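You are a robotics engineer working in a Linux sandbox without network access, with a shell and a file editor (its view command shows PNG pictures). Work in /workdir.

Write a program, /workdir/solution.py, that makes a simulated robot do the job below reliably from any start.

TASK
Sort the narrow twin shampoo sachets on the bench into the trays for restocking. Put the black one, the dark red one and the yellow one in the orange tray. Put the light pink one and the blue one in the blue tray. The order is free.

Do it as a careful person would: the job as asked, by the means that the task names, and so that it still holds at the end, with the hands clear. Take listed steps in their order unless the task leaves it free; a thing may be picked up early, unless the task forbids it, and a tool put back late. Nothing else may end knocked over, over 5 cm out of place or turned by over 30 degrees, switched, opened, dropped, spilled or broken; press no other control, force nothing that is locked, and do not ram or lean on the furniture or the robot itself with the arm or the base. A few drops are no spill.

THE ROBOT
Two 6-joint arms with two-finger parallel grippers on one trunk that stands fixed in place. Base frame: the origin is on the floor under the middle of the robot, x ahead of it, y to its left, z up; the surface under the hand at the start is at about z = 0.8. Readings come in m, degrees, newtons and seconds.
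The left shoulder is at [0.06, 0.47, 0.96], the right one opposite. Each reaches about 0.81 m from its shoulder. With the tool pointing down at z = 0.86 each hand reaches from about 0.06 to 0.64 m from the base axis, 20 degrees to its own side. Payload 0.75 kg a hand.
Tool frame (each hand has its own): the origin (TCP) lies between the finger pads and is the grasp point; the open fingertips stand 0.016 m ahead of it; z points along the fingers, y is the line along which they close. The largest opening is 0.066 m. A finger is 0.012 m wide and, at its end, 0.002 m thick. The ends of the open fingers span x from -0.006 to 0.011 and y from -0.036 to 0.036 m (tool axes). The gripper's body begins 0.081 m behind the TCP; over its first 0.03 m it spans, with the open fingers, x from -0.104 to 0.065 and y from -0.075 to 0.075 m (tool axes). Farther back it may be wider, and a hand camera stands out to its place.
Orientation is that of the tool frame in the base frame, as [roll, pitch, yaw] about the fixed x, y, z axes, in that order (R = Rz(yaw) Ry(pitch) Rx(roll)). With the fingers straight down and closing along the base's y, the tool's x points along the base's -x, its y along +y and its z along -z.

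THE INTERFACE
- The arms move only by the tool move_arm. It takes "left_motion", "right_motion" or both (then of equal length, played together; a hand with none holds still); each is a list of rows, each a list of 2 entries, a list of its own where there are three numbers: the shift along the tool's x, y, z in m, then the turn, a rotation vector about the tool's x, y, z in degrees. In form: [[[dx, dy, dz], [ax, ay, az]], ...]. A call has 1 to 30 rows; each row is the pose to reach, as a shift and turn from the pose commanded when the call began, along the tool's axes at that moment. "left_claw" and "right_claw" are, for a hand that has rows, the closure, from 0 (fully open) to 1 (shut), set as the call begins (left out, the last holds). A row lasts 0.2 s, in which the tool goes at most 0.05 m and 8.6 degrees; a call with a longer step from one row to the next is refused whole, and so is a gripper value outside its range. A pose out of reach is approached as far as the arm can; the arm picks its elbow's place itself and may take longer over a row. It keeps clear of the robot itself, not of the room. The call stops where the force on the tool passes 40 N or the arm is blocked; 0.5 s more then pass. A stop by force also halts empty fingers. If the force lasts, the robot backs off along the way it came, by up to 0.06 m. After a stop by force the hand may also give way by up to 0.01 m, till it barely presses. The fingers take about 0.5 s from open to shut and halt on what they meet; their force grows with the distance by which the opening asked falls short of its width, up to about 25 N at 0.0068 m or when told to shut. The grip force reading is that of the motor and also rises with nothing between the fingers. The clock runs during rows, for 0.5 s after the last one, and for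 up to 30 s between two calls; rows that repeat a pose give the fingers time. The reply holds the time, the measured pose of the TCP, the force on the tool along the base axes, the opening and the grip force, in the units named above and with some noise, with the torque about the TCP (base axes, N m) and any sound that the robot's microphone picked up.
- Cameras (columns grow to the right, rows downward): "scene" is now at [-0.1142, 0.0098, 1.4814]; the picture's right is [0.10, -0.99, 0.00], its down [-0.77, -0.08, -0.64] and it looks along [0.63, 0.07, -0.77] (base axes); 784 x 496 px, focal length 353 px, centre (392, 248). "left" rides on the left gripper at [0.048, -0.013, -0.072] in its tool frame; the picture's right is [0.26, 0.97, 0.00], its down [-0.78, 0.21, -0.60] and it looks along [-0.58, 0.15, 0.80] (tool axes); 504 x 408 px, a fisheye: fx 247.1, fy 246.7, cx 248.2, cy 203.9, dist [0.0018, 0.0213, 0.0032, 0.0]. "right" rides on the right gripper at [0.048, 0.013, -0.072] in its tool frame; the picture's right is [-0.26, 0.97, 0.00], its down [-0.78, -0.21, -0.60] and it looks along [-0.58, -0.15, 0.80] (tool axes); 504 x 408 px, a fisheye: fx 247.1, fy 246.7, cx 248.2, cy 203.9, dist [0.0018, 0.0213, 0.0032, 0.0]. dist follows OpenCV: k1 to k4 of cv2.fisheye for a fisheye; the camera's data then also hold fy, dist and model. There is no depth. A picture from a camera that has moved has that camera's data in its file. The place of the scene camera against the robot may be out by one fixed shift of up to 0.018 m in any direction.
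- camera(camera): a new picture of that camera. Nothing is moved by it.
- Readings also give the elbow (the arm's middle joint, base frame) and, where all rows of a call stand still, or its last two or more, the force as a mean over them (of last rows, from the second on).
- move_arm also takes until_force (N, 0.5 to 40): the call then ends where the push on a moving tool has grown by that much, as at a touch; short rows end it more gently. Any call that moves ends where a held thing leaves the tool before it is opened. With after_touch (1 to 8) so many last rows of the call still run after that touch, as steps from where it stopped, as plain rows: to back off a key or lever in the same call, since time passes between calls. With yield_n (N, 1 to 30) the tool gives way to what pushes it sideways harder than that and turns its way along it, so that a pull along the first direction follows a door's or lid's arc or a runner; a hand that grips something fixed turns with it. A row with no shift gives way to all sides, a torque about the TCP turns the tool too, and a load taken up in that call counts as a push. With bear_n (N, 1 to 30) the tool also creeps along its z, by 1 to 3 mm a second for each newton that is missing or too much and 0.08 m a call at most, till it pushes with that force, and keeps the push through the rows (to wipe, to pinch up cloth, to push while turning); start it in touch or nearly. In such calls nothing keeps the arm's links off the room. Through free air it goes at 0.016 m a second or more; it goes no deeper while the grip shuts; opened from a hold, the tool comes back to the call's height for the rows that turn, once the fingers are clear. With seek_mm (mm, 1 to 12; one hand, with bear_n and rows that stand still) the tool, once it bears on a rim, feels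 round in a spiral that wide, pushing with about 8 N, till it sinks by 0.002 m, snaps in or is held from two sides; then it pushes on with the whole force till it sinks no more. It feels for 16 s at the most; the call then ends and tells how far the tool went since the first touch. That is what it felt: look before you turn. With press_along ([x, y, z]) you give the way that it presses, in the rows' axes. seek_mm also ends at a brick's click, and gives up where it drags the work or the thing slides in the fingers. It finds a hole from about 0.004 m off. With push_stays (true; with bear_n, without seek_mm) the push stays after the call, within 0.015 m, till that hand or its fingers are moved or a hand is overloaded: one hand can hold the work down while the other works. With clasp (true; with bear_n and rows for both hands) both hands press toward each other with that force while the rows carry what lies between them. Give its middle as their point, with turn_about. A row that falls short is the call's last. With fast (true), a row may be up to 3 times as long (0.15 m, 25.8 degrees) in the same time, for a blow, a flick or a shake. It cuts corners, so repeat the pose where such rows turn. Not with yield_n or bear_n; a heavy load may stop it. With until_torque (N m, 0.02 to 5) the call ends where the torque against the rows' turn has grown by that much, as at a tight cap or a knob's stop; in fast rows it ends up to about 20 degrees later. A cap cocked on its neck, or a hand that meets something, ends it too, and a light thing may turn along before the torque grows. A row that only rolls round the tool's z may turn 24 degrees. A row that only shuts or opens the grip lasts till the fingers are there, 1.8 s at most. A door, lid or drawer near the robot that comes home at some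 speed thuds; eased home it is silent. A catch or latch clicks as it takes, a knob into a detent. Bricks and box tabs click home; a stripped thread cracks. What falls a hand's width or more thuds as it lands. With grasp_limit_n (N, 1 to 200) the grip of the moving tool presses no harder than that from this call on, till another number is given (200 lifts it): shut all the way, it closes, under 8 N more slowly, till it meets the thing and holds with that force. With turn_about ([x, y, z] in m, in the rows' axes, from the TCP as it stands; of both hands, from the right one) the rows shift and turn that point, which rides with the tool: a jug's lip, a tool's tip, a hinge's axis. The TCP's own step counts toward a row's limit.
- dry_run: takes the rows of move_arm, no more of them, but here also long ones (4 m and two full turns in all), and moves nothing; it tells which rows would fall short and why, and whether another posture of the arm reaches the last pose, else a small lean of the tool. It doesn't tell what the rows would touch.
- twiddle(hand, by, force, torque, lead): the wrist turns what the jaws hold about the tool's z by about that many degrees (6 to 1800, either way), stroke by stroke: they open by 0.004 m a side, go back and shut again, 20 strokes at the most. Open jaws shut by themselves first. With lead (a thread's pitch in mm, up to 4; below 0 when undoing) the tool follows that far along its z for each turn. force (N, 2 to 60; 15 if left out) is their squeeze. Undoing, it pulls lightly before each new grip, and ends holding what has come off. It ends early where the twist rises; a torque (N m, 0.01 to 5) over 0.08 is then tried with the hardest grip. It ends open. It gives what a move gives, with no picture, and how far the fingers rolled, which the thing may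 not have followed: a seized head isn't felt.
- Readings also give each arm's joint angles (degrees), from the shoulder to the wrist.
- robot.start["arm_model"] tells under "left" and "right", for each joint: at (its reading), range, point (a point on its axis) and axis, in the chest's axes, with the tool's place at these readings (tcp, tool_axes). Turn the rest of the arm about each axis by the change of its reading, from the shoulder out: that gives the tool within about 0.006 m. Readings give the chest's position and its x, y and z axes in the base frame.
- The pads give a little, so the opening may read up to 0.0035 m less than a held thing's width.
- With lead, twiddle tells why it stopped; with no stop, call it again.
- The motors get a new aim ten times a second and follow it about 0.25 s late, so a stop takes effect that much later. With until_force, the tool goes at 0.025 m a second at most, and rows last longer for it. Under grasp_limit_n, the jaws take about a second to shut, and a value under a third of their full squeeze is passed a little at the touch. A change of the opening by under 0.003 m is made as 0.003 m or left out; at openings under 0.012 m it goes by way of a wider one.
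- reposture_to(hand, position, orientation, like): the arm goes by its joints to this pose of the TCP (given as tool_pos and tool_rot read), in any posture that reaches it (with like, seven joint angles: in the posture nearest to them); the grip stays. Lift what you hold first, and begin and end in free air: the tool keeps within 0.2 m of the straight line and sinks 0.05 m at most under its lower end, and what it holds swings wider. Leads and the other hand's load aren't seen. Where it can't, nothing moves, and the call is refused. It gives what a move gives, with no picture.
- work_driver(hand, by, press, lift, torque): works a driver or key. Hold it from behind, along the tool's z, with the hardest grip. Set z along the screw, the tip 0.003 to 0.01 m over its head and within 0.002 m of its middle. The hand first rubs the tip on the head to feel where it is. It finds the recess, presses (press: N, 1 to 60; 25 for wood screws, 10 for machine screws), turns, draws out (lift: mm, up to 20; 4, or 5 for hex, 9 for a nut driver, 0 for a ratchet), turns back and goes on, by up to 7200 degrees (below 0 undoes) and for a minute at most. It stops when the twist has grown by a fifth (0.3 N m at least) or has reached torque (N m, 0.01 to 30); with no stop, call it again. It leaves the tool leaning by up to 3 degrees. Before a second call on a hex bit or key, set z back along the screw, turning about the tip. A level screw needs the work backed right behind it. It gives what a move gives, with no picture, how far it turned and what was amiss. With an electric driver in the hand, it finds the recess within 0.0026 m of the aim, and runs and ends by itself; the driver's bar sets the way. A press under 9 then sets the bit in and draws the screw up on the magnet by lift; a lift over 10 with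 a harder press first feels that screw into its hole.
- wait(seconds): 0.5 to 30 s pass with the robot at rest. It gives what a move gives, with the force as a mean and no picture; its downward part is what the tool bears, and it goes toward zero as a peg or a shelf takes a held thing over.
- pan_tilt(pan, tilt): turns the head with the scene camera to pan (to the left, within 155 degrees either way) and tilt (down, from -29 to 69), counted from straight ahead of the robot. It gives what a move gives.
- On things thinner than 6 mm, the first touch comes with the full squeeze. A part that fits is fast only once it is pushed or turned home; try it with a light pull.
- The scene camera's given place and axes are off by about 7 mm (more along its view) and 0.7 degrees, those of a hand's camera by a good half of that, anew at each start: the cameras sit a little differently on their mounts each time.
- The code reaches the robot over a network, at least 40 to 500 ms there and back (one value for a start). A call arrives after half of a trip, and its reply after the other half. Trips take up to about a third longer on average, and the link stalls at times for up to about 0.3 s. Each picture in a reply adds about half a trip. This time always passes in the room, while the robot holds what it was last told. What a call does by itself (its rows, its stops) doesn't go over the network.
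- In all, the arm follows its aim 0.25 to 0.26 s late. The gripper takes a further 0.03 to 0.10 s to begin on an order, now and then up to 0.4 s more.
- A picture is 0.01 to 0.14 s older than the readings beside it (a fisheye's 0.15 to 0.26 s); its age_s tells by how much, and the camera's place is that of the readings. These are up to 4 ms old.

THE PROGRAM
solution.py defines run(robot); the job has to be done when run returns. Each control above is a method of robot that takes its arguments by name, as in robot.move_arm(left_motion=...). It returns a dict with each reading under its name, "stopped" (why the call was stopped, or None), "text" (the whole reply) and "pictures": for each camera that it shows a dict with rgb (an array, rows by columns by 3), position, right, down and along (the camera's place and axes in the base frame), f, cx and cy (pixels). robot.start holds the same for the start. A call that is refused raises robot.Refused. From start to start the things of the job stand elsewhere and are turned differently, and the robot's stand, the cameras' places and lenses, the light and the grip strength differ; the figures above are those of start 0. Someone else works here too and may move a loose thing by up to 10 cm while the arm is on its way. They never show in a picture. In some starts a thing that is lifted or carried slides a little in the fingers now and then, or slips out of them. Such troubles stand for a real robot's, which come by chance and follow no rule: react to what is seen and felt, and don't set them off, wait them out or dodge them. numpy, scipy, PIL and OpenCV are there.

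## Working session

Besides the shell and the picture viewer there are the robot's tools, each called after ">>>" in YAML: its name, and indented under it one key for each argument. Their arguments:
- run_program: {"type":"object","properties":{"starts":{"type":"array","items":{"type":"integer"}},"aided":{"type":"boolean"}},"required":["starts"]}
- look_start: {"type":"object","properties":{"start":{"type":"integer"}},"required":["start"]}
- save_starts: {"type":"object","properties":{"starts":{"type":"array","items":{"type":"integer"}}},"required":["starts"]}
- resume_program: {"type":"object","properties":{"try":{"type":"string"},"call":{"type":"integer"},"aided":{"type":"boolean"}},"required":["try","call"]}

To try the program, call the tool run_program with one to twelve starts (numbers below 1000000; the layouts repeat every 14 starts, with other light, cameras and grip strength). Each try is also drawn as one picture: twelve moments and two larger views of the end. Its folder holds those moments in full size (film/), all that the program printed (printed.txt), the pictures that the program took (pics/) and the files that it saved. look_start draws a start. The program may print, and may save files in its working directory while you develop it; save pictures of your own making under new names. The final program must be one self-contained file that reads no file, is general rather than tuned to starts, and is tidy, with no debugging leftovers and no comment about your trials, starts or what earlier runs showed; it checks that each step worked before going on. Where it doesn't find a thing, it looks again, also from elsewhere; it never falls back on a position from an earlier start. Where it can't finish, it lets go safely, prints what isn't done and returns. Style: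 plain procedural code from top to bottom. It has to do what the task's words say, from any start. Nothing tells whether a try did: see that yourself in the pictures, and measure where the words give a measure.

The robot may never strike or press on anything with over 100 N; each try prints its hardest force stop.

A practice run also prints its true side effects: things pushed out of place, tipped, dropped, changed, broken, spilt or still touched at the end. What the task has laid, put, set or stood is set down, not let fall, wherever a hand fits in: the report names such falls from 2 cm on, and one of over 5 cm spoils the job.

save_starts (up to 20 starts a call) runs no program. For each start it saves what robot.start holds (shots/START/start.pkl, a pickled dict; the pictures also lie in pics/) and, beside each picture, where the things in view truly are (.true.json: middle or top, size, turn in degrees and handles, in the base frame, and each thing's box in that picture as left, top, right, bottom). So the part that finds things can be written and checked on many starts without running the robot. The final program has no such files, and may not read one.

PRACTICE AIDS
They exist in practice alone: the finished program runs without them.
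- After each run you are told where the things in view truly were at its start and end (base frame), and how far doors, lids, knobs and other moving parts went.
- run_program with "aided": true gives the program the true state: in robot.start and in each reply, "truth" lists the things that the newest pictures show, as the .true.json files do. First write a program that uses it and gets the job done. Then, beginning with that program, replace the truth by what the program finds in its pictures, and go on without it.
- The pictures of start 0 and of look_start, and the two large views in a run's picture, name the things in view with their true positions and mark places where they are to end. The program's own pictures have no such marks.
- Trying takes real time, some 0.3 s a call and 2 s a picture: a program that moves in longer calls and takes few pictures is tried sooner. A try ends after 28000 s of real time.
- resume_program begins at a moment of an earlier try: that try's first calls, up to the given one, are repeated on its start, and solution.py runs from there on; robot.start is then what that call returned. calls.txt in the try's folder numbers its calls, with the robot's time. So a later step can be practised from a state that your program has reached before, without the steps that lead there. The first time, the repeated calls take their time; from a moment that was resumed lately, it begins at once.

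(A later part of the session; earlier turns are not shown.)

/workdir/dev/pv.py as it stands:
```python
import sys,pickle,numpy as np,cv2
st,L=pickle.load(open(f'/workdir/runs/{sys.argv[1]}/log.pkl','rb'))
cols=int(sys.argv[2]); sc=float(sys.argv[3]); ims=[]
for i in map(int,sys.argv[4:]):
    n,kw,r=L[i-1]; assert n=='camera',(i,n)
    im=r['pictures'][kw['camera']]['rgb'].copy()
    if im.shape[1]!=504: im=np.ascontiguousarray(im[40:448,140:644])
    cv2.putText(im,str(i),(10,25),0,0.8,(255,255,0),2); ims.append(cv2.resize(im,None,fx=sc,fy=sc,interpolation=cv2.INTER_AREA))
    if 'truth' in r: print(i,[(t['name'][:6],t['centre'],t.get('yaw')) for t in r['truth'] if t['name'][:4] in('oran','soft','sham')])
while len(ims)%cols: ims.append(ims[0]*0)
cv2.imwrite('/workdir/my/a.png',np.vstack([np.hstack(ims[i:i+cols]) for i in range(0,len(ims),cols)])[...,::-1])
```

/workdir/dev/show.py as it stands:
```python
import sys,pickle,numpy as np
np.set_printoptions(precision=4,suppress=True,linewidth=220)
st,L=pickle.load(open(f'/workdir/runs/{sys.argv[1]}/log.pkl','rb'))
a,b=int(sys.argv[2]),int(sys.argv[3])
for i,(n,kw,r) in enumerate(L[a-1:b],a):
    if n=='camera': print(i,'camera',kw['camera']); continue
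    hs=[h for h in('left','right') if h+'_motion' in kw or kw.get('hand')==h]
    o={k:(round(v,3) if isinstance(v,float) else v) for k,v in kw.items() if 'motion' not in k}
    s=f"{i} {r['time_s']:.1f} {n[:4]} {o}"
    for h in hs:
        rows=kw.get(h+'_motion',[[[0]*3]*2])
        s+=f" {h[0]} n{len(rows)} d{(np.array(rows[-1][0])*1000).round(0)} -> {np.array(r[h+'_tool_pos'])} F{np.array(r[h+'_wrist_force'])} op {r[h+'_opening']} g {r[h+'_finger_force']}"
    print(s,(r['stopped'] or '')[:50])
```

>>> run_program:
  starts: [12,13,17,18,19,22,23,24]
  aided: true

```text
start 12: the program ran to its end; ended at 366 s after 212 calls; force stops 0; side effects: none; picture: runs/010_start12/film.png
truly, at the start (base frame, m): shampoo twin sachet middle [0.261, -0.096, 0.808], turned -179.0 degrees; softener tray middle [0.564, -0.112, 0.83], turned 1.0 degrees; shampoo twin sachet middle [0.415, 0.103, 0.809], turned 149.0 degrees; orange powder tray middle [0.609, 0.101, 0.83], turned -82.0 degrees; shampoo twin sachet middle [0.311, -0.408, 0.808], turned -14.0 degrees; shampoo twin sachet middle [0.277, 0.079, 0.809], turned 51.0 degrees; shampoo twin sachet middle [0.434, 0.291, 0.808], turned 153.0 degrees; kitchen scale tare button middle [0.514, -0.44, 0.819], slid to -0.0 (shut 0.0, open 0.002); kitchen scale middle [0.6, -0.385, 0.809], turned -90.0 degrees
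truly, at the end (base frame, m): shampoo twin sachet middle [0.565, -0.1, 0.812]; softener tray middle [0.564, -0.112, 0.83], turned 1.0 degrees; shampoo twin sachet middle [0.6, 0.099, 0.818]; orange powder tray middle [0.609, 0.101, 0.83], turned -82.0 degrees; shampoo twin sachet middle [0.568, -0.124, 0.809]; shampoo twin sachet middle [0.602, 0.105, 0.808]; shampoo twin sachet middle [0.62, 0.101, 0.813]; kitchen scale tare button middle [0.514, -0.44, 0.819], slid to -0.0 (shut 0.0, open 0.002)
truly, parts that move: kitchen scale tare button slides from 0 (shut) to 2 (open) mm: -0 at the start, -0 to -0 on the way, -0 at the end; spray bottle trigger turns from 0 (shut) to 20 (open) degrees: -0 at the start, -0 to -0 on the way, -0 at the end; right bench drawer slides from 0 (shut) to 330 (open) mm: 0 at the start, 0 to 0 on the way, 0 at the end; left bench drawer slides from 0 (shut) to 330 (open) mm: 0 at the start, 0 to 0 on the way, 0 at the end
 np.float64(0.08), 'blue': np.float64(0.0), 'light pink': np.float64(0.0), 'back': np.float64(0.41)}
survey 0 {'orange tray': [0.599, 0.099, 96.962], 'blue tray': [0.554, -0.114, 0.203], 'yellow': [0.424, 0.286, 62.897], 'dark red': [0.403, 0.097, 58.83], 'blue': [0.257, -0.107, 111.009]} {'dark red': ['dark red', 'light pink']}
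('yellow', 'left', None) 194.6
    tilt [ 0.  -0.2  0.4 -0.   0.3 -0.6] 0.95
  yellow: at the touch z 0.8170, off 0.0054 0.0059, tilt [-0.1 -4.3]
    pinch 0.0042 [-0.0026  0.0023 -0.0003] 0.002 16.5
  tray [6.06200e-01 9.56000e-02 9.62978e+01]
  close [6.06400e-01 9.18000e-02 9.63738e+01]
  release 9.3 [0.6135 0.1007 0.8477] [-0.0004  0.0002 -0.0041] (np.float64(-83.62624625729153), array([ 20.55373404, -13.70860508]))
  in tray {'yellow': np.float64(0.73), 'dark red': np.float64(0.03), 'black': np.float64(0.23), 'blue': np.float64(0.0), 'light pink': np.float64(0.0), 'back': np.float64(0.29)}
survey 0 {'orange tray': [0.599, 0.099, 96.773], 'blue tray': [0.554, -0.115, 0.163], 'dark red': [0.403, 0.098, 58.918], 'blue': [0.257, -0.107, 111.013]} {'dark red': ['dark red', 'light pink']}
('dark red', 'left', None) 256.0
    tilt [ 0.2 -0.3 -0.2 -0.   0.3 -0.7] 0.95
  dark red: at the touch z 0.8165, off -0.0025 0.0031, tilt [ 0.2 -4.3]
    pinch 0.0047 [0.0026 0.0045 0.0002] 0.002 16.2
  tray [6.08200e-01 9.54000e-02 9.63785e+01]
  close [6.07400e-01 9.22000e-02 9.61474e+01]
  release 8.7 [0.6065 0.1001 0.8544] [-0.0002 -0.      0.0023] (np.float64(-83.8526406722316), array([ 19.63251019, -13.279886  ]))
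  in tray {'yellow': np.float64(0.35), 'dark red': np.float64(0.84), 'black': np.float64(0.06), 'blue': np.float64(0.0), 'light pink': np.float64(0.08), 'back': np.float64(0.05)}
survey 0 {'orange tray': [0.599, 0.099, 97.128], 'blue tray': [0.554, -0.115, 0.148], 'blue': [0.257, -0.107, 110.936]} {'dark red': ['dark red', 'light pink']}
('blue', 'right', None) 310.3
    tilt [ 0.3  0.1  1.1 -0.2  0.2  0.1] 0.94
  blue: at the touch z 0.8149, off 0.0021 0.0002, tilt [1.7 1.1]
    pinch 0.004 [-0.0005 -0.0024 -0.0002] 0.002 33.0
  tray [ 5.650000e-01 -1.176000e-01  1.793214e+02]
  close [ 0.565  -0.1133 -0.2367]
  release 3.9 [ 0.565  -0.1133  0.8427] [0.0003 0.0008 0.0004] (np.float64(179.76327857189355), array([10.6277606 ,  7.50851361]))
  in tray {'yellow': np.float64(0.0), 'dark red': np.float64(0.06), 'black': np.float64(0.03), 'blue': np.float64(0.62), 'light pink': np.float64(0.32), 'back': np.float64(0.08)}
real 661 cpu 44

start 13: the program ran to its end; ended at 315 s after 188 calls; force stops 0; side effects: strip maroon does not stay where it was left; picture: runs/010_start13/film.png
truly, at the start (base frame, m): shampoo twin sachet middle [0.39, -0.101, 0.808], turned -87.0 degrees; softener tray middle [0.594, -0.107, 0.83], turned 162.0 degrees; shampoo twin sachet middle [0.261, 0.225, 0.809], turned -6.0 degrees; orange powder tray middle [0.667, 0.218, 0.83], turned -163.0 degrees; shampoo twin sachet middle [0.247, -0.192, 0.808], turned 152.0 degrees; shampoo twin sachet middle [0.371, 0.047, 0.809], turned 74.0 degrees; shampoo twin sachet middle [0.543, 0.417, 0.808], turned 67.0 degrees; kitchen scale tare button middle [0.514, -0.39, 0.819], slid to -0.0 (shut 0.0, open 0.002); kitchen scale middle [0.6, -0.335, 0.809], turned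 -90.0 degrees
truly, at the end (base frame, m): shampoo twin sachet middle [0.57, -0.116, 0.811]; softener tray middle [0.594, -0.107, 0.83], turned 162.0 degrees; shampoo twin sachet middle [0.711, 0.227, 0.818]; orange powder tray middle [0.667, 0.218, 0.83], turned -163.0 degrees; shampoo twin sachet middle [0.59, -0.112, 0.818]; shampoo twin sachet middle [0.696, 0.21, 0.823]; shampoo twin sachet middle [0.702, 0.223, 0.815]; kitchen scale tare button middle [0.514, -0.39, 0.819], slid to -0.0 (shut 0.0, open 0.002)
truly, parts that move: kitchen scale tare button slides from 0 (shut) to 2 (open) mm: -0 at the start, -0 to -0 on the way, -0 at the end; spray bottle trigger turns from 0 (shut) to 20 (open) degrees: -0 at the start, -0 to -0 on the way, -0 at the end; middle bench drawer slides from 0 (shut) to 330 (open) mm: -0 at the start, -0 to -0 on the way, -0 at the end
ellow': np.float64(0.0), 'dark red': np.float64(0.0), 'black': np.float64(0.02), 'blue': np.float64(0.21), 'light pink': np.float64(0.52), 'back': np.float64(0.09)}
survey 0 {'orange tray': [0.67, 0.205, 15.918], 'blue tray': [0.588, -0.119, 161.657], 'yellow': [0.544, 0.408, 157.551], 'dark red': [0.261, 0.215, 82.897], 'black': [0.363, 0.04, 163.629]} {'dark red': ['dark red', 'light pink']}
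('yellow', 'left', None) 141.7
    tilt [ 1.9  0.8 -2.   0.2 -0.1  0.2] 0.97
  yellow: at the touch z 0.8165, off 0.0032 0.0031, tilt [1.8 1. ]
    pinch 0.0043 [-0.0006 -0.0024  0.0002] 0.0018 16.6
  tray [ 0.6639  0.2239 19.8534]
  close [ 0.6657  0.2186 19.9196]
  release 8.4 [0.6609 0.2084 0.8396] [ 0.0001 -0.0027  0.0022] (np.float64(-160.0803850244202), array([21.52063493, -9.3691469 ]))
  in tray {'yellow': np.float64(0.0), 'dark red': np.float64(0.0), 'black': np.float64(0.0), 'blue': np.float64(0.0), 'light pink': np.float64(0.01), 'back': np.float64(0.44)}
survey 0 {'orange tray': [0.669, 0.205, 15.772], 'blue tray': [0.588, -0.119, 161.648], 'dark red': [0.261, 0.215, 82.897], 'black': [0.363, 0.04, 163.631]} {'dark red': ['dark red', 'light pink']}
('black', 'left', None) 198.0
    tilt [-0.8  0.2  2.4  0.1 -0.   0.1] 0.96
  black: at the touch z 0.8158, off 0.0067 -0.0018, tilt [1.2 0.4]
    pinch 0.0042 [0.0001 0.0024 0.0004] 0.0021 17.6
  tray [ 0.6614  0.223  19.985 ]
  close [ 0.6613  0.2172 19.5538]
  release 8.4 [0.6565 0.207  0.8462] [-0.0002  0.0001  0.0008] (np.float64(-160.44616454745272), array([20.24256386, -8.92463897]))
  in tray {'yellow': np.float64(0.0), 'dark red': np.float64(0.07), 'black': np.float64(0.29), 'blue': np.float64(0.0), 'light pink': np.float64(0.01), 'back': np.float64(0.72)}
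survey 0 {'orange tray': [0.669, 0.205, 15.787], 'blue tray': [0.588, -0.119, 161.657], 'dark red': [0.261, 0.215, 82.784]} {'dark red': ['dark red', 'light pink']}
('dark red', 'left', None) 255.5
    tilt [ 0.6 -0.1 -0.4  0.1 -0.1  0. ] 0.96
  dark red: at the touch z 0.8157, off 0.0052 0.0052, tilt [1.7 0.8]
    pinch 0.0057 [-0.0017  0.0005  0.001 ] 0.0021 16.3
  tray [ 0.669   0.2196 19.5293]
  close [ 0.6676  0.2179 20.5733]
  release 7.9 [0.6676 0.2179 0.8539] [-0.0004  0.0003 -0.0002] (np.float64(20.573337469779688), array([22.77132624, -9.44651164]))
  in tray {'yellow': np.float64(0.02), 'dark red': np.float64(0.05), 'black': np.float64(0.12), 'blue': np.float64(0.0), 'light pink': np.float64(0.0), 'back': np.float64(0.51)}
real 727 cpu 34

start 17: the program ran to its end; ended at 362 s after 220 calls; force stops 0; side effects: none; picture: runs/010_start17/film.png
truly, at the start (base frame, m): shampoo twin sachet middle [0.303, -0.004, 0.808], turned -144.0 degrees; softener tray middle [0.53, -0.037, 0.83], turned -170.0 degrees; shampoo twin sachet middle [0.28, 0.165, 0.809], turned 146.0 degrees; orange powder tray middle [0.654, 0.173, 0.83], turned 15.0 degrees; shampoo twin sachet middle [0.369, -0.213, 0.808], turned -154.0 degrees; shampoo twin sachet middle [0.491, 0.137, 0.809], turned 0.0 degrees; shampoo twin sachet middle [0.471, 0.511, 0.808], turned 72.0 degrees
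truly, at the end (base frame, m): shampoo twin sachet middle [0.523, -0.025, 0.809]; softener tray middle [0.53, -0.037, 0.83], turned -170.0 degrees; shampoo twin sachet middle [0.656, 0.147, 0.812]; orange powder tray middle [0.654, 0.173, 0.83], turned 15.0 degrees; shampoo twin sachet middle [0.523, -0.016, 0.822]; shampoo twin sachet middle [0.657, 0.182, 0.817]; shampoo twin sachet middle [0.643, 0.167, 0.809]; kitchen scale tare button middle [0.514, -0.34, 0.819], slid to -0.0 (shut 0.0, open 0.002)
truly, parts that move: kitchen scale tare button slides from 0 (shut) to 2 (open) mm: -0 at the start, -0 to -0 on the way, -0 at the end
], 'black': [0.513, 0.155, 90.449]} {'dark red': ['dark red', 'light pink']}
('dark red', 'left', None) 198.3
    tilt [-0.9  0.6  1.8 -0.   0.2 -0.4] 0.95
  dark red: at the touch z 0.8170, off -0.0015 0.0042, tilt [-0.1 -1.5]
    pinch 0.0052 [-0.0008  0.0034  0.0001] 0.002 12.7
  tray [ 0.6494  0.1718 16.0532]
  close [ 0.651   0.1713 16.0723]
  release 8.6 [0.6455 0.1614 0.8468] [ 0.      0.0007 -0.003 ] (np.float64(-163.92767620966643), array([ 20.96778734, -11.05827464]))
  in tray {'yellow': np.float64(0.4), 'dark red': np.float64(0.63), 'black': np.float64(0.0), 'blue': np.float64(0.0), 'light pink': np.float64(0.0), 'back': np.float64(0.01)}
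survey 0 {'orange tray': [0.688, 0.194, 14.715], 'blue tray': [0.556, -0.024, 9.306], 'black': [0.513, 0.155, 90.289]} {'dark red': ['dark red', 'light pink']}
('black', 'left', None) 256.6
    tilt [-0.1  0.4  1.3  0.1  0.2 -0.2] 0.96
  black: at the touch z 0.8237, off 0.0007 0.0037, tilt [-0.4 -1.2]
    pinch 0.003 [-0.0013  0.001  -0.0009] 0.0 16.1
  black: at the touch z 0.8169, off 0.0022 0.0044, tilt [-0.4 -1.2]
    pinch 0.0033 [-0.0021  0.0008 -0.0002] 0.0019 12.3
  tray [ 0.6483  0.1735 15.9256]
  close [ 0.6488  0.1718 15.84  ]
  release 7.3 [0.6488 0.1718 0.8535] [0.0001 0.0006 0.0021] (np.float64(-164.1599980928889), array([ 20.6243432 , -10.45000218]))
  in tray {'yellow': np.float64(0.0), 'dark red': np.float64(0.7), 'black': np.float64(0.05), 'blue': np.float64(0.0), 'light pink': np.float64(0.0), 'back': np.float64(0.1)}
survey 0 {'orange tray': [0.688, 0.193, 14.679], 'blue tray': [0.556, -0.024, 9.336], 'black': [0.821, -0.31, 89.097]} {'dark red': ['dark red', 'light pink'], 'black': ['black', 'back']}
survey 25 {'orange tray': [0.682, 0.189, 14.87], 'blue tray': [0.549, -0.027, 9.36], 'black': [0.81, -0.311, 87.959]} {'dark red': ['dark red', 'light pink'], 'black': ['black', 'back']}
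survey -25 {'orange tray': [0.693, 0.195, 14.755], 'blue tray': [0.562, -0.022, 9.473], 'black': [0.831, -0.309, 89.932]} {'dark red': ['dark red', 'light pink'], 'black': ['black', 'back']}
survey left {'orange tray': [0.648, 0.181, 15.631], 'blue tray': [0.525, -0.028, 10.549]} {'dark red': ['dark red', 'light pink'], 'black': ['black', 'back']}
survey right {'orange tray': [0.648, 0.181, 15.631], 'blue tray': [0.537, -0.048, 7.184], 'black': [0.783, -0.32, 87.095]} {'dark red': ['dark red', 'light pink'], 'black': ['black', 'back']}
Not done: the black sachet isn't seen in the orange tray.
real 651 cpu 49

start 18: the program ran to its end; ended at 188 s after 125 calls; force stops 0; side effects: none; picture: runs/010_start18/film.png
truly, at the start (base frame, m): shampoo twin sachet middle [0.437, -0.152, 0.808], turned 174.0 degrees; softener tray middle [0.656, -0.197, 0.83], turned 48.0 degrees; shampoo twin sachet middle [0.388, 0.229, 0.809], turned 16.0 degrees; orange powder tray middle [0.587, 0.044, 0.83], turned -161.0 degrees; shampoo twin sachet middle [0.31, -0.249, 0.808], turned 47.0 degrees; shampoo twin sachet middle [0.267, -0.034, 0.809], turned 101.0 degrees; shampoo twin sachet middle [0.513, 0.249, 0.808], turned -98.0 degrees; kitchen scale tare button middle [0.514, -0.49, 0.819], slid to -0.0 (shut 0.0, open 0.002); kitchen scale middle [0.6, -0.435, 0.809], turned -90.0 degrees
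truly, at the end (base frame, m): shampoo twin sachet middle [0.67, -0.202, 0.814]; softener tray middle [0.656, -0.197, 0.83], turned 48.0 degrees; shampoo twin sachet middle [0.388, 0.229, 0.809], turned 16.0 degrees; orange powder tray middle [0.587, 0.044, 0.83], turned -161.0 degrees; shampoo twin sachet middle [0.665, -0.211, 0.808]; shampoo twin sachet middle [0.267, -0.034, 0.809], turned 101.0 degrees; shampoo twin sachet middle [0.555, 0.239, 0.805]; kitchen scale tare button middle [0.514, -0.49, 0.819], slid to -0.0 (shut 0.0, open 0.002)
truly, parts that move: kitchen scale tare button slides from 0 (shut) to 2 (open) mm: -0 at the start, -0 to -0 on the way, -0 at the end; spray bottle trigger turns from 0 (shut) to 20 (open) degrees: -0 at the start, -0 to -0 on the way, -0 at the end
 0 {'orange tray': [0.601, 0.03, 18.59], 'blue tray': [0.676, -0.218, 228.367], 'yellow': [0.517, 0.236, 172.924], 'dark red': [0.395, 0.216, 106.147], 'black': [0.265, -0.049, 10.351], 'blue': [0.446, -0.17, 84.18]} {'dark red': ['dark red', 'light pink']}
('blue', 'right', None) 60.2
    tilt [-0.1  0.4  0.7 -0.1 -0.  -0.1] 0.95
  blue: at the touch z 0.8168, off -0.0034 0.0002, tilt [ 1.4 -0.2]
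    pinch 0.0045 [-0.0007  0.0009  0.0002] 0.0019 25.1
  tray [ 0.654  -0.1977 51.9893]
  close [ 0.658  -0.2017 51.8316]
  release 6.1 [ 0.658  -0.2017  0.8445] [ 0.0004 -0.0007 -0.0017] (np.float64(-128.1684240503016), array([21.31817208,  9.57056437]))
  in tray {'yellow': np.float64(0.0), 'dark red': np.float64(0.0), 'black': np.float64(0.0), 'blue': np.float64(0.53), 'light pink': np.float64(0.36), 'back': np.float64(0.12)}
survey 0 {'orange tray': [0.601, 0.03, 18.593], 'blue tray': [0.676, -0.218, 228.318], 'yellow': [0.517, 0.236, 172.784], 'dark red': [0.395, 0.216, 106.216], 'black': [0.265, -0.049, 10.318]} {'dark red': ['dark red', 'light pink']}
('yellow', 'left', None) 109.3
    tilt [-1.5 -3.6  6.3 -0.   0.1  0.1] 0.94
  yellow: at the touch z 0.8156, off 0.0114 -0.0009, tilt [ 0.3 -3.9]
    pinch 0.005 [-0.0013  0.0024 -0.0008] 0.0019 15.4
survey 0 {'orange tray': [0.601, 0.03, 18.548], 'blue tray': [0.676, -0.218, 228.36], 'dark red': [0.395, 0.216, 106.169], 'black': [0.265, -0.049, 10.461], 'yellow': [0.562, 0.225, 175.422]} {'dark red': ['dark red', 'light pink']}
survey 25 {'orange tray': [0.61, 0.033, 18.285], 'blue tray': [0.684, -0.216, 227.665], 'dark red': [0.401, 0.223, 106.354], 'black': [0.269, -0.045, 10.481], 'yellow': [0.571, 0.231, 175.347]} {'dark red': ['dark red', 'light pink']}
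survey -25 {'orange tray': [0.589, 0.026, 18.671], 'blue tray': [0.663, -0.219, 228.59], 'dark red': [0.386, 0.21, 106.198], 'black': [0.257, -0.052, 10.856], 'yellow': [0.551, 0.219, 175.27]} {'dark red': ['dark red', 'light pink']}
survey left {'orange tray': [0.589, 0.026, 18.671], 'blue tray': [0.663, -0.219, 228.59], 'dark red': [0.401, 0.228, 104.763], 'yellow': [0.569, 0.235, 174.317]} {'dark red': ['dark red', 'light pink']}
survey right {'orange tray': [0.589, 0.026, 18.671], 'blue tray': [0.657, -0.182, 51.627]} {'dark red': ['dark red', 'light pink']}
Not done: the yellow sachet isn't seen in the orange tray.
Not done: the dark red sachet isn't seen in the orange tray.
Not done: the black sachet isn't seen in the orange tray.
real 336 cpu 35

start 19: the program ran to its end; ended at 310 s after 179 calls; force stops 0; side effects: none; picture: runs/010_start19/film.png
truly, at the start (base frame, m): shampoo twin sachet middle [0.26, -0.115, 0.808], turned -52.0 degrees; softener tray middle [0.585, -0.083, 0.83], turned 21.0 degrees; shampoo twin sachet middle [0.392, 0.137, 0.809], turned -172.0 degrees; orange powder tray middle [0.625, 0.149, 0.83], turned -150.0 degrees; shampoo twin sachet middle [0.258, -0.268, 0.808], turned 81.0 degrees; shampoo twin sachet middle [0.302, 0.076, 0.809], turned -169.0 degrees; shampoo twin sachet middle [0.349, 0.341, 0.808], turned -64.0 degrees; kitchen scale tare button middle [0.514, -0.39, 0.819], slid to -0.0 (shut 0.0, open 0.002); kitchen scale middle [0.6, -0.335, 0.809], turned -90.0 degrees
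truly, at the end (base frame, m): shampoo twin sachet middle [0.576, -0.074, 0.813]; softener tray middle [0.585, -0.083, 0.83], turned 21.0 degrees; shampoo twin sachet middle [0.614, 0.147, 0.818]; orange powder tray middle [0.625, 0.149, 0.83], turned -150.0 degrees; shampoo twin sachet middle [0.601, -0.094, 0.809]; shampoo twin sachet middle [0.626, 0.146, 0.812]; shampoo twin sachet middle [0.628, 0.148, 0.808]; kitchen scale tare button middle [0.514, -0.39, 0.819], slid to -0.0 (shut 0.0, open 0.002)
truly, parts that move: kitchen scale tare button slides from 0 (shut) to 2 (open) mm: -0 at the start, -0 to -0 on the way, -0 at the end; middle bench drawer slides from 0 (shut) to 330 (open) mm: -0 at the start, -0 to -0 on the way, -0 at the end; spray bottle trigger turns from 0 (shut) to 20 (open) degrees: -0 at the start, -0 to -0 on the way, -0 at the end
': np.float64(0.0), 'black': np.float64(0.07), 'blue': np.float64(0.22), 'light pink': np.float64(0.78), 'back': np.float64(0.1)}
survey 0 {'orange tray': [0.652, 0.153, 29.989], 'blue tray': [0.609, -0.086, 200.633], 'yellow': [0.362, 0.349, 26.859], 'dark red': [0.409, 0.14, 96.657], 'black': [0.314, 0.078, 101.274]} {'dark red': ['dark red', 'light pink']}
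('yellow', 'left', None) 131.0
    tilt [-0.5  1.2  0.8  0.2 -0.   0.2] 0.96
  yellow: at the touch z 0.8168, off -0.0032 0.0050, tilt [-1.   0.9]
    pinch 0.0067 [-0.0036  0.0012 -0.0002] 0.0019 14.6
  tray [ 0.6235  0.1483 30.5841]
  close [ 0.6241  0.1488 31.1199]
  release 8.4 [0.6214 0.1378 0.8398] [-0.0011  0.0019 -0.0025] (np.float64(-148.88009265335796), array([ 17.01465717, -10.06229672]))
  in tray {'yellow': np.float64(0.0), 'dark red': np.float64(0.0), 'black': np.float64(0.0), 'blue': np.float64(0.0), 'light pink': np.float64(0.0), 'back': np.float64(0.55)}
survey 0 {'orange tray': [0.652, 0.153, 29.932], 'blue tray': [0.609, -0.086, 200.725], 'dark red': [0.409, 0.14, 96.674], 'black': [0.314, 0.078, 100.968]} {'dark red': ['dark red', 'light pink']}
('black', 'left', None) 192.3
    tilt [ 1.3  0.2  0.4  0.1 -0.1  0.2] 0.94
  black: at the touch z 0.8155, off 0.0057 0.0016, tilt [-0.5  2.1]
    pinch 0.0059 [-0.0016 -0.0001  0.0011] 0.0019 14.1
  tray [ 0.627   0.1528 29.9737]
  close [ 0.6269  0.1516 31.1953]
  release 8.6 [0.6269 0.1516 0.8471] [ 0.0002 -0.001   0.0021] (np.float64(41.19525476384138), array([17.35573902, -9.74141767]))
  in tray {'yellow': np.float64(0.0), 'dark red': np.float64(0.06), 'black': np.float64(0.29), 'blue': np.float64(0.0), 'light pink': np.float64(0.0), 'back': np.float64(0.91)}
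survey 0 {'orange tray': [0.652, 0.152, 29.94], 'blue tray': [0.609, -0.087, 200.611], 'dark red': [0.409, 0.14, 96.786]} {'dark red': ['dark red', 'light pink']}
('dark red', 'left', None) 250.5
    tilt [-0.5 -0.   1.2  0.  -0.2  0.1] 0.97
  dark red: at the touch z 0.8157, off 0.0050 0.0039, tilt [-0.8  1.7]
    pinch 0.0046 [-0.0023  0.0009 -0.0001] 0.0019 14.2
  tray [6.253000e-01 1.544000e-01 2.090177e+02]
  close [6.257000e-01 1.512000e-01 2.109945e+02]
  release 7.0 [0.6257 0.1512 0.8537] [ 0.0005 -0.0006  0.0002] (np.float64(30.994459233129206), array([17.08157145, -9.6193691 ]))
  in tray {'yellow': np.float64(0.0), 'dark red': np.float64(0.88), 'black': np.float64(0.03), 'blue': np.float64(0.0), 'light pink': np.float64(0.0), 'back': np.float64(0.34)}
real 562 cpu 33

start 22: the program ran to its end; ended at 372 s after 257 calls; force stops 0; side effects: none; picture: runs/010_start22/film.png
truly, at the start (base frame, m): shampoo twin sachet middle [0.395, -0.091, 0.808], turned 90.0 degrees; softener tray middle [0.627, -0.177, 0.83], turned -177.0 degrees; shampoo twin sachet middle [0.288, 0.203, 0.809], turned -90.0 degrees; orange powder tray middle [0.591, 0.058, 0.83], turned -83.0 degrees; shampoo twin sachet middle [0.33, -0.21, 0.808], turned -62.0 degrees; shampoo twin sachet middle [0.351, 0.008, 0.809], turned -101.0 degrees; shampoo twin sachet middle [0.527, 0.389, 0.808], turned -171.0 degrees; kitchen scale middle [0.6, -0.385, 0.809], turned -90.0 degrees
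truly, at the end (base frame, m): shampoo twin sachet middle [0.622, -0.187, 0.808]; softener tray middle [0.627, -0.177, 0.83], turned -177.0 degrees; shampoo twin sachet middle [0.554, 0.063, 0.822]; orange powder tray middle [0.589, 0.059, 0.83], turned -84.0 degrees; shampoo twin sachet middle [0.614, -0.193, 0.819]; shampoo twin sachet middle [0.552, 0.071, 0.823]; shampoo twin sachet middle [0.545, 0.053, 0.819]; kitchen scale tare button middle [0.514, -0.44, 0.819], slid to -0.0 (shut 0.0, open 0.002)
truly, parts that move: kitchen scale tare button slides from 0 (shut) to 2 (open) mm: -0 at the start, -0 to -0 on the way, -0 at the end; spray bottle trigger turns from 0 (shut) to 20 (open) degrees: -0 at the start, -0 to -0 on the way, -0 at the end
lt [ 0.1 -0.4  5.8  0.2 -0.  -0.4] 0.96
  black: at the touch z 0.8150, off 0.0030 -0.0021, tilt [-3.3 -2.1]
    pinch 0.0044 [0.0031 0.0001 0.001 ] 0.002 16.4
  tray None
survey 0 {'orange tray': [0.628, 0.067, 96.584], 'blue tray': [0.669, -0.177, 2.587], 'yellow': [0.561, 0.403, 101.103], 'black': [0.376, 0.015, 8.498]} {'dark red': ['dark red', 'light pink']}
('yellow', 'left', None) 215.0
    tilt [ 0.9 -0.3 -0.8 -0.1  0.  -0.2] 0.98
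  yellow: at the touch z 0.8165, off 0.0017 0.0027, tilt [-2.3 -2.2]
    pinch 0.0056 [0.     0.     0.0001] 0.002 15.8
  tray [5.86800e-01 5.25000e-02 9.62128e+01]
  close [5.91700e-01 5.30000e-03 9.59093e+01]
  tray [5.86300e-01 5.04000e-02 9.60484e+01]
  tray [5.8590e-01 5.3000e-02 9.5207e+01]
  close [5.92400e-01 8.70000e-03 9.68489e+01]
  tray [5.853000e-01 5.000000e-02 2.758789e+02]
  tray [5.85300e-01 5.34000e-02 2.75264e+02]
  close [5.91100e-01 4.20000e-03 9.61682e+01]
survey 0 {'orange tray': [0.628, 0.067, 96.726], 'blue tray': [0.669, -0.177, 2.378], 'yellow': [0.547, 0.403, 107.725], 'black': [0.375, 0.015, 8.098]} {'dark red': ['dark red', 'light pink']}
('black', 'left', None) 277.8
    tilt [-0.5  1.2  3.5  0.1  0.2 -0.3] 0.97
  black: at the touch z 0.8156, off -0.0045 0.0022, tilt [-3.6 -2.1]
    pinch 0.0055 [-0.0021 -0.0002 -0.0005] 0.002 17.2
  tray [5.87800e-01 5.15000e-02 9.66377e+01]
  close [5.859000e-01 5.170000e-02 2.776795e+02]
  release 8.9 [0.5928 0.0607 0.8467] [-0.0001  0.0009  0.0003] (np.float64(-82.32050894767924), array([ 18.39715487, -14.13037213]))
  in tray {'yellow': np.float64(0.0), 'dark red': np.float64(0.12), 'black': np.float64(0.35), 'blue': np.float64(0.0), 'light pink': np.float64(0.0), 'back': np.float64(0.59)}
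survey 0 {'orange tray': [0.627, 0.067, 96.66], 'blue tray': [0.669, -0.177, 2.497], 'yellow': [0.548, 0.403, 107.72]} {'dark red': ['dark red', 'light pink']}
('yellow', 'left', None) 326.1
    tilt [ 1.3 -0.2 -0.4 -0.2  0.2 -0.2] 0.98
  yellow: at the touch z 0.8162, off 0.0017 0.0023, tilt [-2.3 -2.1]
    pinch 0.0055 [-0.0004  0.001   0.0004] 0.002 16.6
  tray [5.86300e-01 5.30000e-02 9.46805e+01]
  close [5.87400e-01 5.32000e-02 9.68131e+01]
  release 8.5 [0.5864 0.0611 0.8538] [-0.0005 -0.0005 -0.0003] (np.float64(96.81313557415771), array([ 18.33591007, -14.23990576]))
  in tray {'yellow': np.float64(0.22), 'dark red': np.float64(0.14), 'black': np.float64(0.22), 'blue': np.float64(0.0), 'light pink': np.float64(0.0), 'back': np.float64(0.53)}
real 799 cpu 46

start 23: the program ran to its end; ended at 707 s after 431 calls; force stops 0; side effects: none; picture: runs/010_start23/film.png
truly, at the start (base frame, m): shampoo twin sachet middle [0.463, -0.178, 0.808], turned 169.0 degrees; softener tray middle [0.67, -0.168, 0.83], turned 91.0 degrees; shampoo twin sachet middle [0.341, 0.224, 0.809], turned 55.0 degrees; orange powder tray middle [0.527, 0.079, 0.83], turned -90.0 degrees; shampoo twin sachet middle [0.418, -0.451, 0.808], turned 2.0 degrees; shampoo twin sachet middle [0.271, -0.009, 0.809], turned 93.0 degrees; shampoo twin sachet middle [0.419, 0.329, 0.808], turned 90.0 degrees
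truly, at the end (base frame, m): shampoo twin sachet middle [0.713, -0.173, 0.809]; softener tray middle [0.67, -0.168, 0.83], turned 91.0 degrees; shampoo twin sachet middle [0.509, 0.094, 0.809]; orange powder tray middle [0.524, 0.081, 0.83], turned -90.0 degrees; shampoo twin sachet middle [0.672, -0.177, 0.811]; shampoo twin sachet middle [0.523, 0.099, 0.813]; shampoo twin sachet middle [0.413, 0.317, 0.805]
truly, parts that move: left bench drawer slides from 0 (shut) to 330 (open) mm: 0 at the start, 0 to 0 on the way, 0 at the end; middle bench drawer slides from 0 (shut) to 330 (open) mm: -0 at the start, -0 to -0 on the way, -0 at the end; spray bottle trigger turns from 0 (shut) to 20 (open) degrees: -0 at the start, -0 to -0 on the way, -0 at the end; right bench drawer slides from 0 (shut) to 330 (open) mm: 0 at the start, 0 to 0 on the way, 0 at the end; kitchen scale tare button slides from 0 (shut) to 2 (open) mm: -0 at the start, -0 to -0 on the way, -0 at the end
y': [0.697, -0.165, 89.871], 'yellow': [0.812, -0.469, 88.395]} {'yellow': ['yellow', 'back'], 'light pink': ['light pink', 'dark red']}
survey left {'orange tray': [0.52, 0.076, 88.401], 'blue tray': [0.697, -0.165, 89.871], 'yellow': [0.416, 0.304, 1.282]} {'yellow': ['yellow', 'back'], 'light pink': ['light pink', 'dark red']}
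('yellow', 'left', None) 542.1
    tilt [-0.2  0.8  0.2  0.3 -0.3  0.6] 0.98
  yellow: at the touch z 0.8180, off -0.0046 0.0153, tilt [0. 4.]
  yellow: at the touch z 0.8177, off -0.0034 0.0132, tilt [0. 4.]
  yellow: at the touch z 0.8177, off -0.0064 -0.0142, tilt [0. 4.]
survey 0 {'orange tray': [0.542, 0.088, 89.891], 'blue tray': [0.69, -0.165, 89.334], 'yellow': [0.805, -0.447, 88.886]} {'yellow': ['yellow', 'back'], 'light pink': ['light pink', 'dark red']}
survey 25 {'orange tray': [0.537, 0.086, 89.645], 'blue tray': [0.682, -0.164, 89.426], 'yellow': [0.797, -0.459, 90.741]} {'yellow': ['yellow', 'back'], 'light pink': ['light pink', 'dark red']}
survey -25 {'orange tray': [0.546, 0.089, 89.39], 'blue tray': [0.697, -0.165, 89.943], 'yellow': [0.812, -0.463, 87.801]} {'yellow': ['yellow', 'back'], 'light pink': ['light pink', 'dark red']}
survey left {'orange tray': [0.52, 0.079, 88.186], 'blue tray': [0.697, -0.165, 89.943], 'yellow': [0.417, 0.319, 180.823]} {'yellow': ['yellow', 'back'], 'light pink': ['light pink', 'dark red']}
('yellow', 'left', None) 618.9
    tilt [ 0.1 -0.7 -0.2  0.4 -0.3  0.6] 0.98
  yellow: at the touch z 0.8171, off -0.0050 -0.0202, tilt [0.4 3.4]
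  yellow: at the touch z 0.8173, off -0.0033 0.0140, tilt [0.4 3.4]
survey 0 {'orange tray': [0.542, 0.088, 89.346], 'blue tray': [0.69, -0.165, 89.254], 'yellow': [0.804, -0.447, 89.072]} {'yellow': ['yellow', 'back'], 'light pink': ['light pink', 'dark red']}
survey 25 {'orange tray': [0.537, 0.086, 89.571], 'blue tray': [0.682, -0.164, 89.375]} {'yellow': ['yellow', 'back'], 'light pink': ['light pink', 'dark red']}
survey -25 {'orange tray': [0.546, 0.089, 89.694], 'blue tray': [0.696, -0.165, 90.008], 'yellow': [0.428, 0.332, 4.203]} {'light pink': ['light pink', 'dark red']}
survey left {'orange tray': [0.52, 0.075, 88.403], 'blue tray': [0.696, -0.165, 90.008], 'yellow': [0.416, 0.326, 0.027]} {'light pink': ['light pink', 'dark red']}
survey right {'orange tray': [0.525, 0.07, 89.065], 'blue tray': [0.665, -0.178, 90.466]} {'light pink': ['light pink', 'dark red']}
Not done: the yellow sachet isn't seen in the orange tray.
real 1117 cpu 110

start 24: the program ran to its end; ended at 313 s after 202 calls; force stops 0; side effects: none; picture: runs/010_start24/film.png
truly, at the start (base frame, m): shampoo twin sachet middle [0.333, 0.027, 0.808], turned -168.0 degrees; softener tray middle [0.588, -0.067, 0.83], turned -14.0 degrees; shampoo twin sachet middle [0.325, 0.34, 0.809], turned -49.0 degrees; orange powder tray middle [0.639, 0.179, 0.83], turned -116.0 degrees; shampoo twin sachet middle [0.385, -0.279, 0.808], turned 19.0 degrees; shampoo twin sachet middle [0.429, 0.16, 0.809], turned -157.0 degrees; shampoo twin sachet middle [0.486, 0.443, 0.808], turned 55.0 degrees; kitchen scale tare button middle [0.514, -0.34, 0.819], slid to -0.0 (shut 0.0, open 0.002)
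truly, at the end (base frame, m): shampoo twin sachet middle [0.592, -0.065, 0.816]; softener tray middle [0.588, -0.067, 0.83], turned -14.0 degrees; shampoo twin sachet middle [0.62, 0.193, 0.828]; orange powder tray middle [0.639, 0.179, 0.83], turned -116.0 degrees; shampoo twin sachet middle [0.589, -0.052, 0.81]; shampoo twin sachet middle [0.636, 0.176, 0.815]; shampoo twin sachet middle [0.638, 0.172, 0.808]
truly, parts that move: kitchen scale tare button slides from 0 (shut) to 2 (open) mm: -0 at the start, -0 to -0 on the way, -0 at the end; right bench drawer slides from 0 (shut) to 330 (open) mm: 0 at the start, 0 to 0 on the way, 0 at the end; spray bottle trigger turns from 0 (shut) to 20 (open) degrees: -0 at the start, -0 to -0 on the way, -0 at the end
blue': np.float64(0.0), 'light pink': np.float64(0.0), 'back': np.float64(0.36)}
survey 0 {'orange tray': [0.648, 0.196, 244.673], 'blue tray': [0.602, -0.053, 166.478], 'blue': [0.341, 0.038, 102.992], 'light pink': [0.396, -0.266, 110.324], 'dark red': [0.324, 0.351, 66.587]} {}
('light pink', 'right', None) 157.8
    tilt [ 2.1  0.3  0.9 -0.   0.  -0. ] 0.94
  light pink: at the touch z 0.8171, off -0.0053 0.0053, tilt [ 1.9 -0.9]
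    pinch 0.005 [-0.0016 -0.0014  0.0012] 0.0019 12.7
  tray [ 5.885000e-01 -7.250000e-02  1.669525e+02]
  close [ 5.862000e-01 -7.180000e-02  1.662641e+02]
  release 9.7 [ 0.5803 -0.0622  0.841 ] [-0.0001  0.0012 -0.0008] (np.float64(166.26408545247074), array([19.87647118, 15.58031117]))
  in tray {'yellow': np.float64(0.0), 'dark red': np.float64(0.04), 'black': np.float64(0.0), 'blue': np.float64(0.01), 'light pink': np.float64(0.78), 'back': np.float64(0.06)}
survey 0 {'orange tray': [0.648, 0.196, 244.677], 'blue tray': [0.602, -0.053, 166.451], 'blue': [0.341, 0.038, 103.015], 'dark red': [0.324, 0.351, 66.679]} {'dark red': ['dark red', 'light pink']}
('blue', 'right', None) 215.3
    tilt [ 0.1  0.7  1.4 -0.1  0.1 -0.1] 0.97
  blue: at the touch z 0.8187, off -0.0021 0.0011, tilt [ 2.5 -0.6]
    pinch 0.0038 [-0.0024 -0.0005  0.    ] 0.0019 13.2
  tray [ 5.907000e-01 -7.480000e-02  1.670249e+02]
  close [ 5.919000e-01 -7.280000e-02  1.665708e+02]
  release 10.0 [ 0.5859 -0.0632  0.8486] [-0.      0.0008 -0.0002] (np.float64(-13.429158561820378), array([21.5585942 , 16.67780714]))
  in tray {'yellow': np.float64(0.0), 'dark red': np.float64(0.28), 'black': np.float64(0.03), 'blue': np.float64(0.45), 'light pink': np.float64(0.0), 'back': np.float64(0.13)}
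survey 0 {'orange tray': [0.648, 0.196, 244.677], 'blue tray': [0.602, -0.053, 166.481], 'dark red': [0.324, 0.351, 66.72]} {'dark red': ['dark red', 'light pink']}
('dark red', 'left', None) 269.4
    tilt [ 0.1  0.4 -0.1  0.1 -0.2  0.4] 0.96
  dark red: at the touch z 0.8169, off -0.0005 -0.0024, tilt [0.2 2.6]
    pinch 0.0065 [-0.0032  0.0008  0.0004] 0.0019 22.4
  tray [6.356000e-01 1.826000e-01 2.450391e+02]
  close [ 0.6361  0.1801 65.769 ]
  release 7.0 [0.6361 0.1801 0.8538] [-0.0006  0.0011  0.0011] (np.float64(-114.23095428948395), array([17.2796634 , -8.68946887]))
  in tray {'yellow': np.float64(0.09), 'dark red': np.float64(0.24), 'black': np.float64(0.41), 'blue': np.float64(0.0), 'light pink': np.float64(0.0), 'back': np.float64(0.47)}
real 588 cpu 39
```

```bash
cd /workdir/dev; grep -v "^survey\|in tray\|tilt \[.*\] 0" ../runs/010_start23/printed.txt | cut -c1-200; python3 show.py 010_start23 1 500 | grep -n "camera" | awk '{printf "%s%s ", $1, substr($3,1,1)}' | sed 's/[0-9]*://g'
```

```text
('yellow', 'left', None) 9.5
  yellow: at the touch z 0.8169, off -0.0068 0.0022, tilt [1.  3.6]
    pinch 0.0048 [-0.0026 -0.0007  0.    ] 0.0018 25.6
  tray [5.28200e-01 3.12000e-02 8.76599e+01]
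  tray [5.33000e-01 8.06000e-02 8.90468e+01]
  tray [5.28400e-01 3.52000e-02 8.78613e+01]
  tray [5.32500e-01 8.03000e-02 8.93477e+01]
  tray [5.26500e-01 3.84000e-02 8.84217e+01]
('dark red', 'left', None) 76.8
  dark red: at the touch z 0.8176, off 0.0058 0.0002, tilt [0.  3.4]
    pinch 0.0058 [-0.0007  0.0023  0.0008] 0.002 15.2
  tray [5.245000e-01 8.340000e-02 2.686381e+02]
  close [5.265000e-01 9.150000e-02 2.686552e+02]
  release 2.6 [0.5187 0.0997 0.8324] [ 0.0005 -0.0012  0.0004] (np.float64(88.65522781367127), array([ 2.25197057, -1.81837309]))
('black', 'left', None) 134.2
  black: at the touch z 0.8183, off 0.0002 0.0024, tilt [-0.3  4. ]
    pinch 0.0047 [-0.0004  0.0012 -0.0002] 0.002 15.7
  tray [ 0.528   0.0887 88.1363]
  close [5.27800e-01 7.94000e-02 8.97372e+01]
  release 2.6 [0.5198 0.0874 0.8404] [ 0.0019 -0.0027  0.0011] (np.float64(-90.26283038770508), array([ 4.08573233, -3.3995844 ]))
('blue', 'right', None) 193.2
  blue: at the touch z 0.8160, off -0.0048 0.0030, tilt [0.9 0.8]
    pinch 0.0048 [-0.0029 -0.0001  0.0003] 0.002 15.9
  tray [ 0.6679 -0.1673 90.8632]
  close [ 0.6694 -0.1673 89.9235]
  release 15.2 [ 0.6854 -0.1753  0.8445] [-0.0003 -0.0004  0.0003] (np.float64(-90.07652993803346), array([30.37316776, 14.29718596]))
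('light pink', 'right', None) 256.0
  light pink: at the touch z 0.8167, off -0.0090 0.0027, tilt [-0.4  0.7]
    pinch 0.005 [-0.0014 -0.0009  0.0008] 0.002 15.8
  tray [ 0.6679 -0.1667 90.2459]
  close [ 6.685000e-01 -1.618000e-01  2.709428e+02]
  release 12.9 [ 0.6846 -0.1695  0.8514] [-0.0011 -0.0003 -0.005 ] (np.float64(90.94275328642426), array([29.79927993, 14.32068534]))
('yellow', 'left', None) 325.1
('yellow', 'left', None) 397.6
  yellow: at the touch z 0.8174, off -0.0040 0.0148, tilt [0.5 3.3]
  yellow: at the touch z 0.8171, off -0.0059 0.0128, tilt [0.5 3.3]
  yellow: at the touch z 0.8169, off -0.0036 0.0123, tilt [0.5 3.3]
('yellow', 'left', None) 467.9
('yellow', 'left', None) 542.1
  yellow: at the touch z 0.8180, off -0.0046 0.0153, tilt [0. 4.]
  yellow: at the touch z 0.8177, off -0.0034 0.0132, tilt [0. 4.]
  yellow: at the touch z 0.8177, off -0.0064 -0.0142, tilt [0. 4.]
('yellow', 'left', None) 618.9
  yellow: at the touch z 0.8171, off -0.0050 -0.0202, tilt [0.4 3.4]
  yellow: at the touch z 0.8173, off -0.0033 0.0140, tilt [0.4 3.4]
Not done: the yellow sachet isn't seen in the orange tray.
real 1117 cpu 110
1l 2r 6s 8l 10l 12l 14l 21l 28l 30l 32l 35l 37l 48s 50l 52l 54l 60l 67l 69l 78l 81s 83l 86l 88l 93l 100l 102l 112l 115s 117r 119r 122r 124r 131r 138r 140r 150r 153s 155r 157r 159r 165r 172r 174r 185r 188s 190s 192s 194l 196l 198l 200l 206l 210l 216l 220l 226l 232s 234s 236s 238l 240l 243l 245l 251l 256l 258l 265l 269l 275l 281s 283s 285s 287l 290l 292l 294l 300l 304l 310l 314l 320l 326s 328s 330s 332l 335l 338l 340l 342l 349l 353l 359l 363l 369l 375s 377s 379s 381l 383l 386l 388l 394l 399l 405l 409l 415l 421s 423s 425s 427l 430r 
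```

View /workdir/runs/010_start23/film.png

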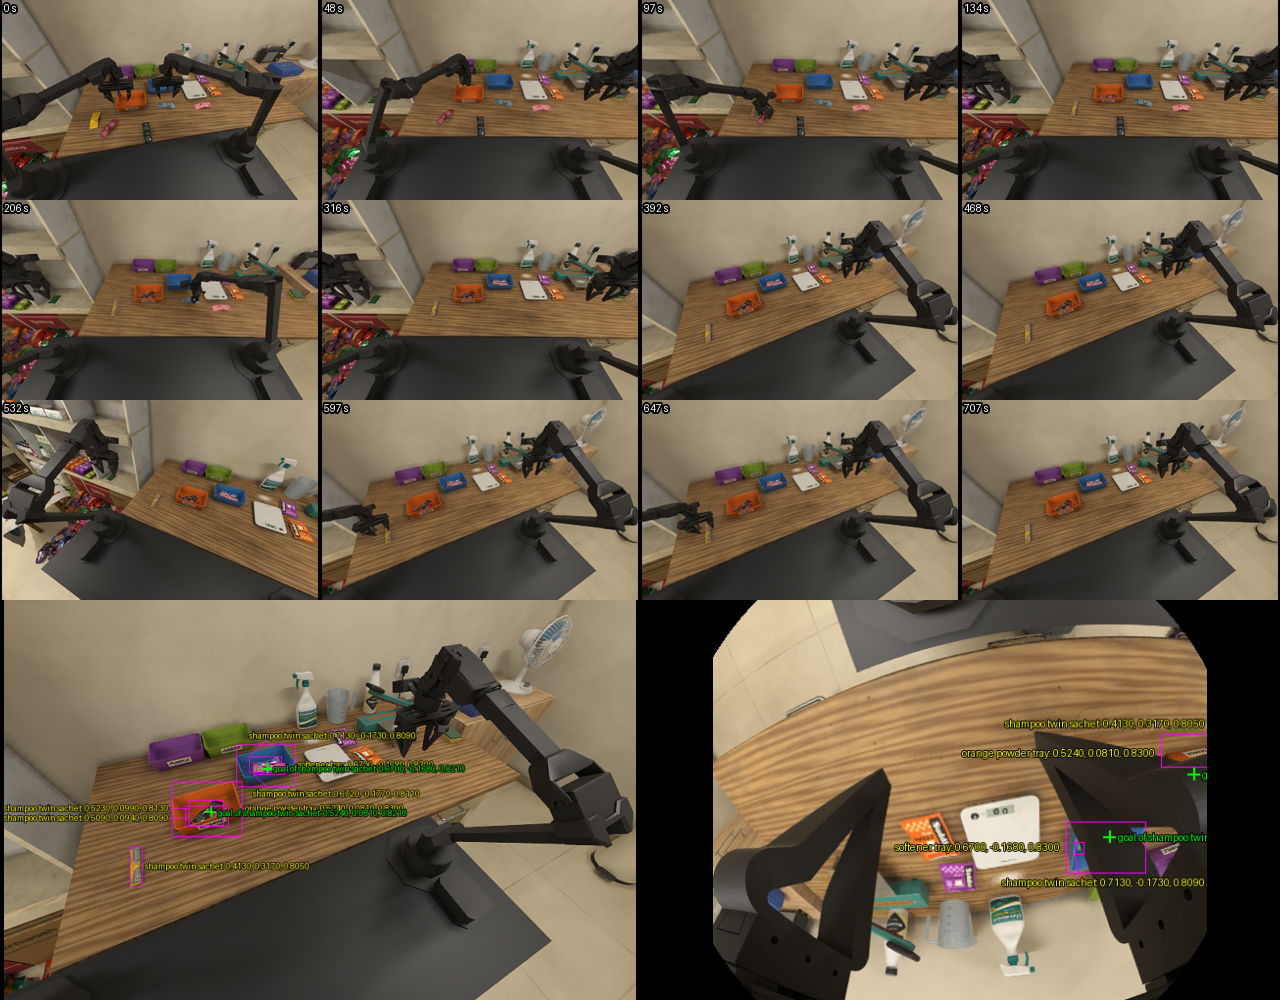

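```bash
cd /workdir/dev; python3 pv.py 010_start23 4 0.7 21 28 30 32 78 112 150 185 190 194 206 251 >/dev/null; python3 show.py 010_start23 36 48
```

```text
36 57.7 move {} l n3 d[-34.   4.  -9.] -> [0.4752 0.0758 0.9641] F[ 1.4 -1.  -5. ] op 0.0018 g 15.4 
37 camera left
38 62.1 move {} l n14 d[-253.   60.  -29.] -> [0.4149 0.3266 0.9562] F[17.6 -7.3  0.7] op 0.0018 g 15.2 
39 63.9 move {} l n5 d[ -6.  10. 105.] -> [0.4214 0.3338 0.8605] F[ 2.5 -1.4  6.1] op 0.0018 g 15.6 
40 65.1 move {} l n2 d[ 5. -3. 10.] -> [0.4154 0.3323 0.8485] F[-7.6  3.8  2.1] op 0.0018 g 15.7 
41 66.8 move {} l n5 d[-2. -1. 28.] -> [0.4179 0.3289 0.8248] F[ 3.8 -0.3  5.6] op 0.0018 g 15.7 
42 68.0 move {} l n2 d[2. 1. 4.] -> [0.4152 0.3282 0.8209] F[ 5.1 -1.7  5.9] op 0.0018 g 16.0 
43 69.4 move {'left_claw': 0.0, 'grasp_limit_n': 15} l n1 d[0 0 0] -> [0.4148 0.3281 0.8201] F[-0.8 -0.1  4.6] op 0.0656 g 0.1 
44 71.2 move {} l n5 d[   5.   -6. -110.] -> [0.41   0.3297 0.9128] F[ -1.8   1.2 -10.1] op 0.0656 g 0.0 
45 72.3 move {} l n2 d[ -3.  -2. -17.] -> [0.4157 0.3295 0.9313] F[ -1.2   1.1 -10.7] op 0.0656 g 0.1 
46 75.6 move {} l n12 d[ 200.  136. -198.] -> [0.2141 0.4724 1.132 ] F[ 2.6 -1.9 -9.4] op 0.0656 g 0.1 
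47 76.8 pan_ {'pan': 0, 'tilt': 48} 
48 camera scene
```

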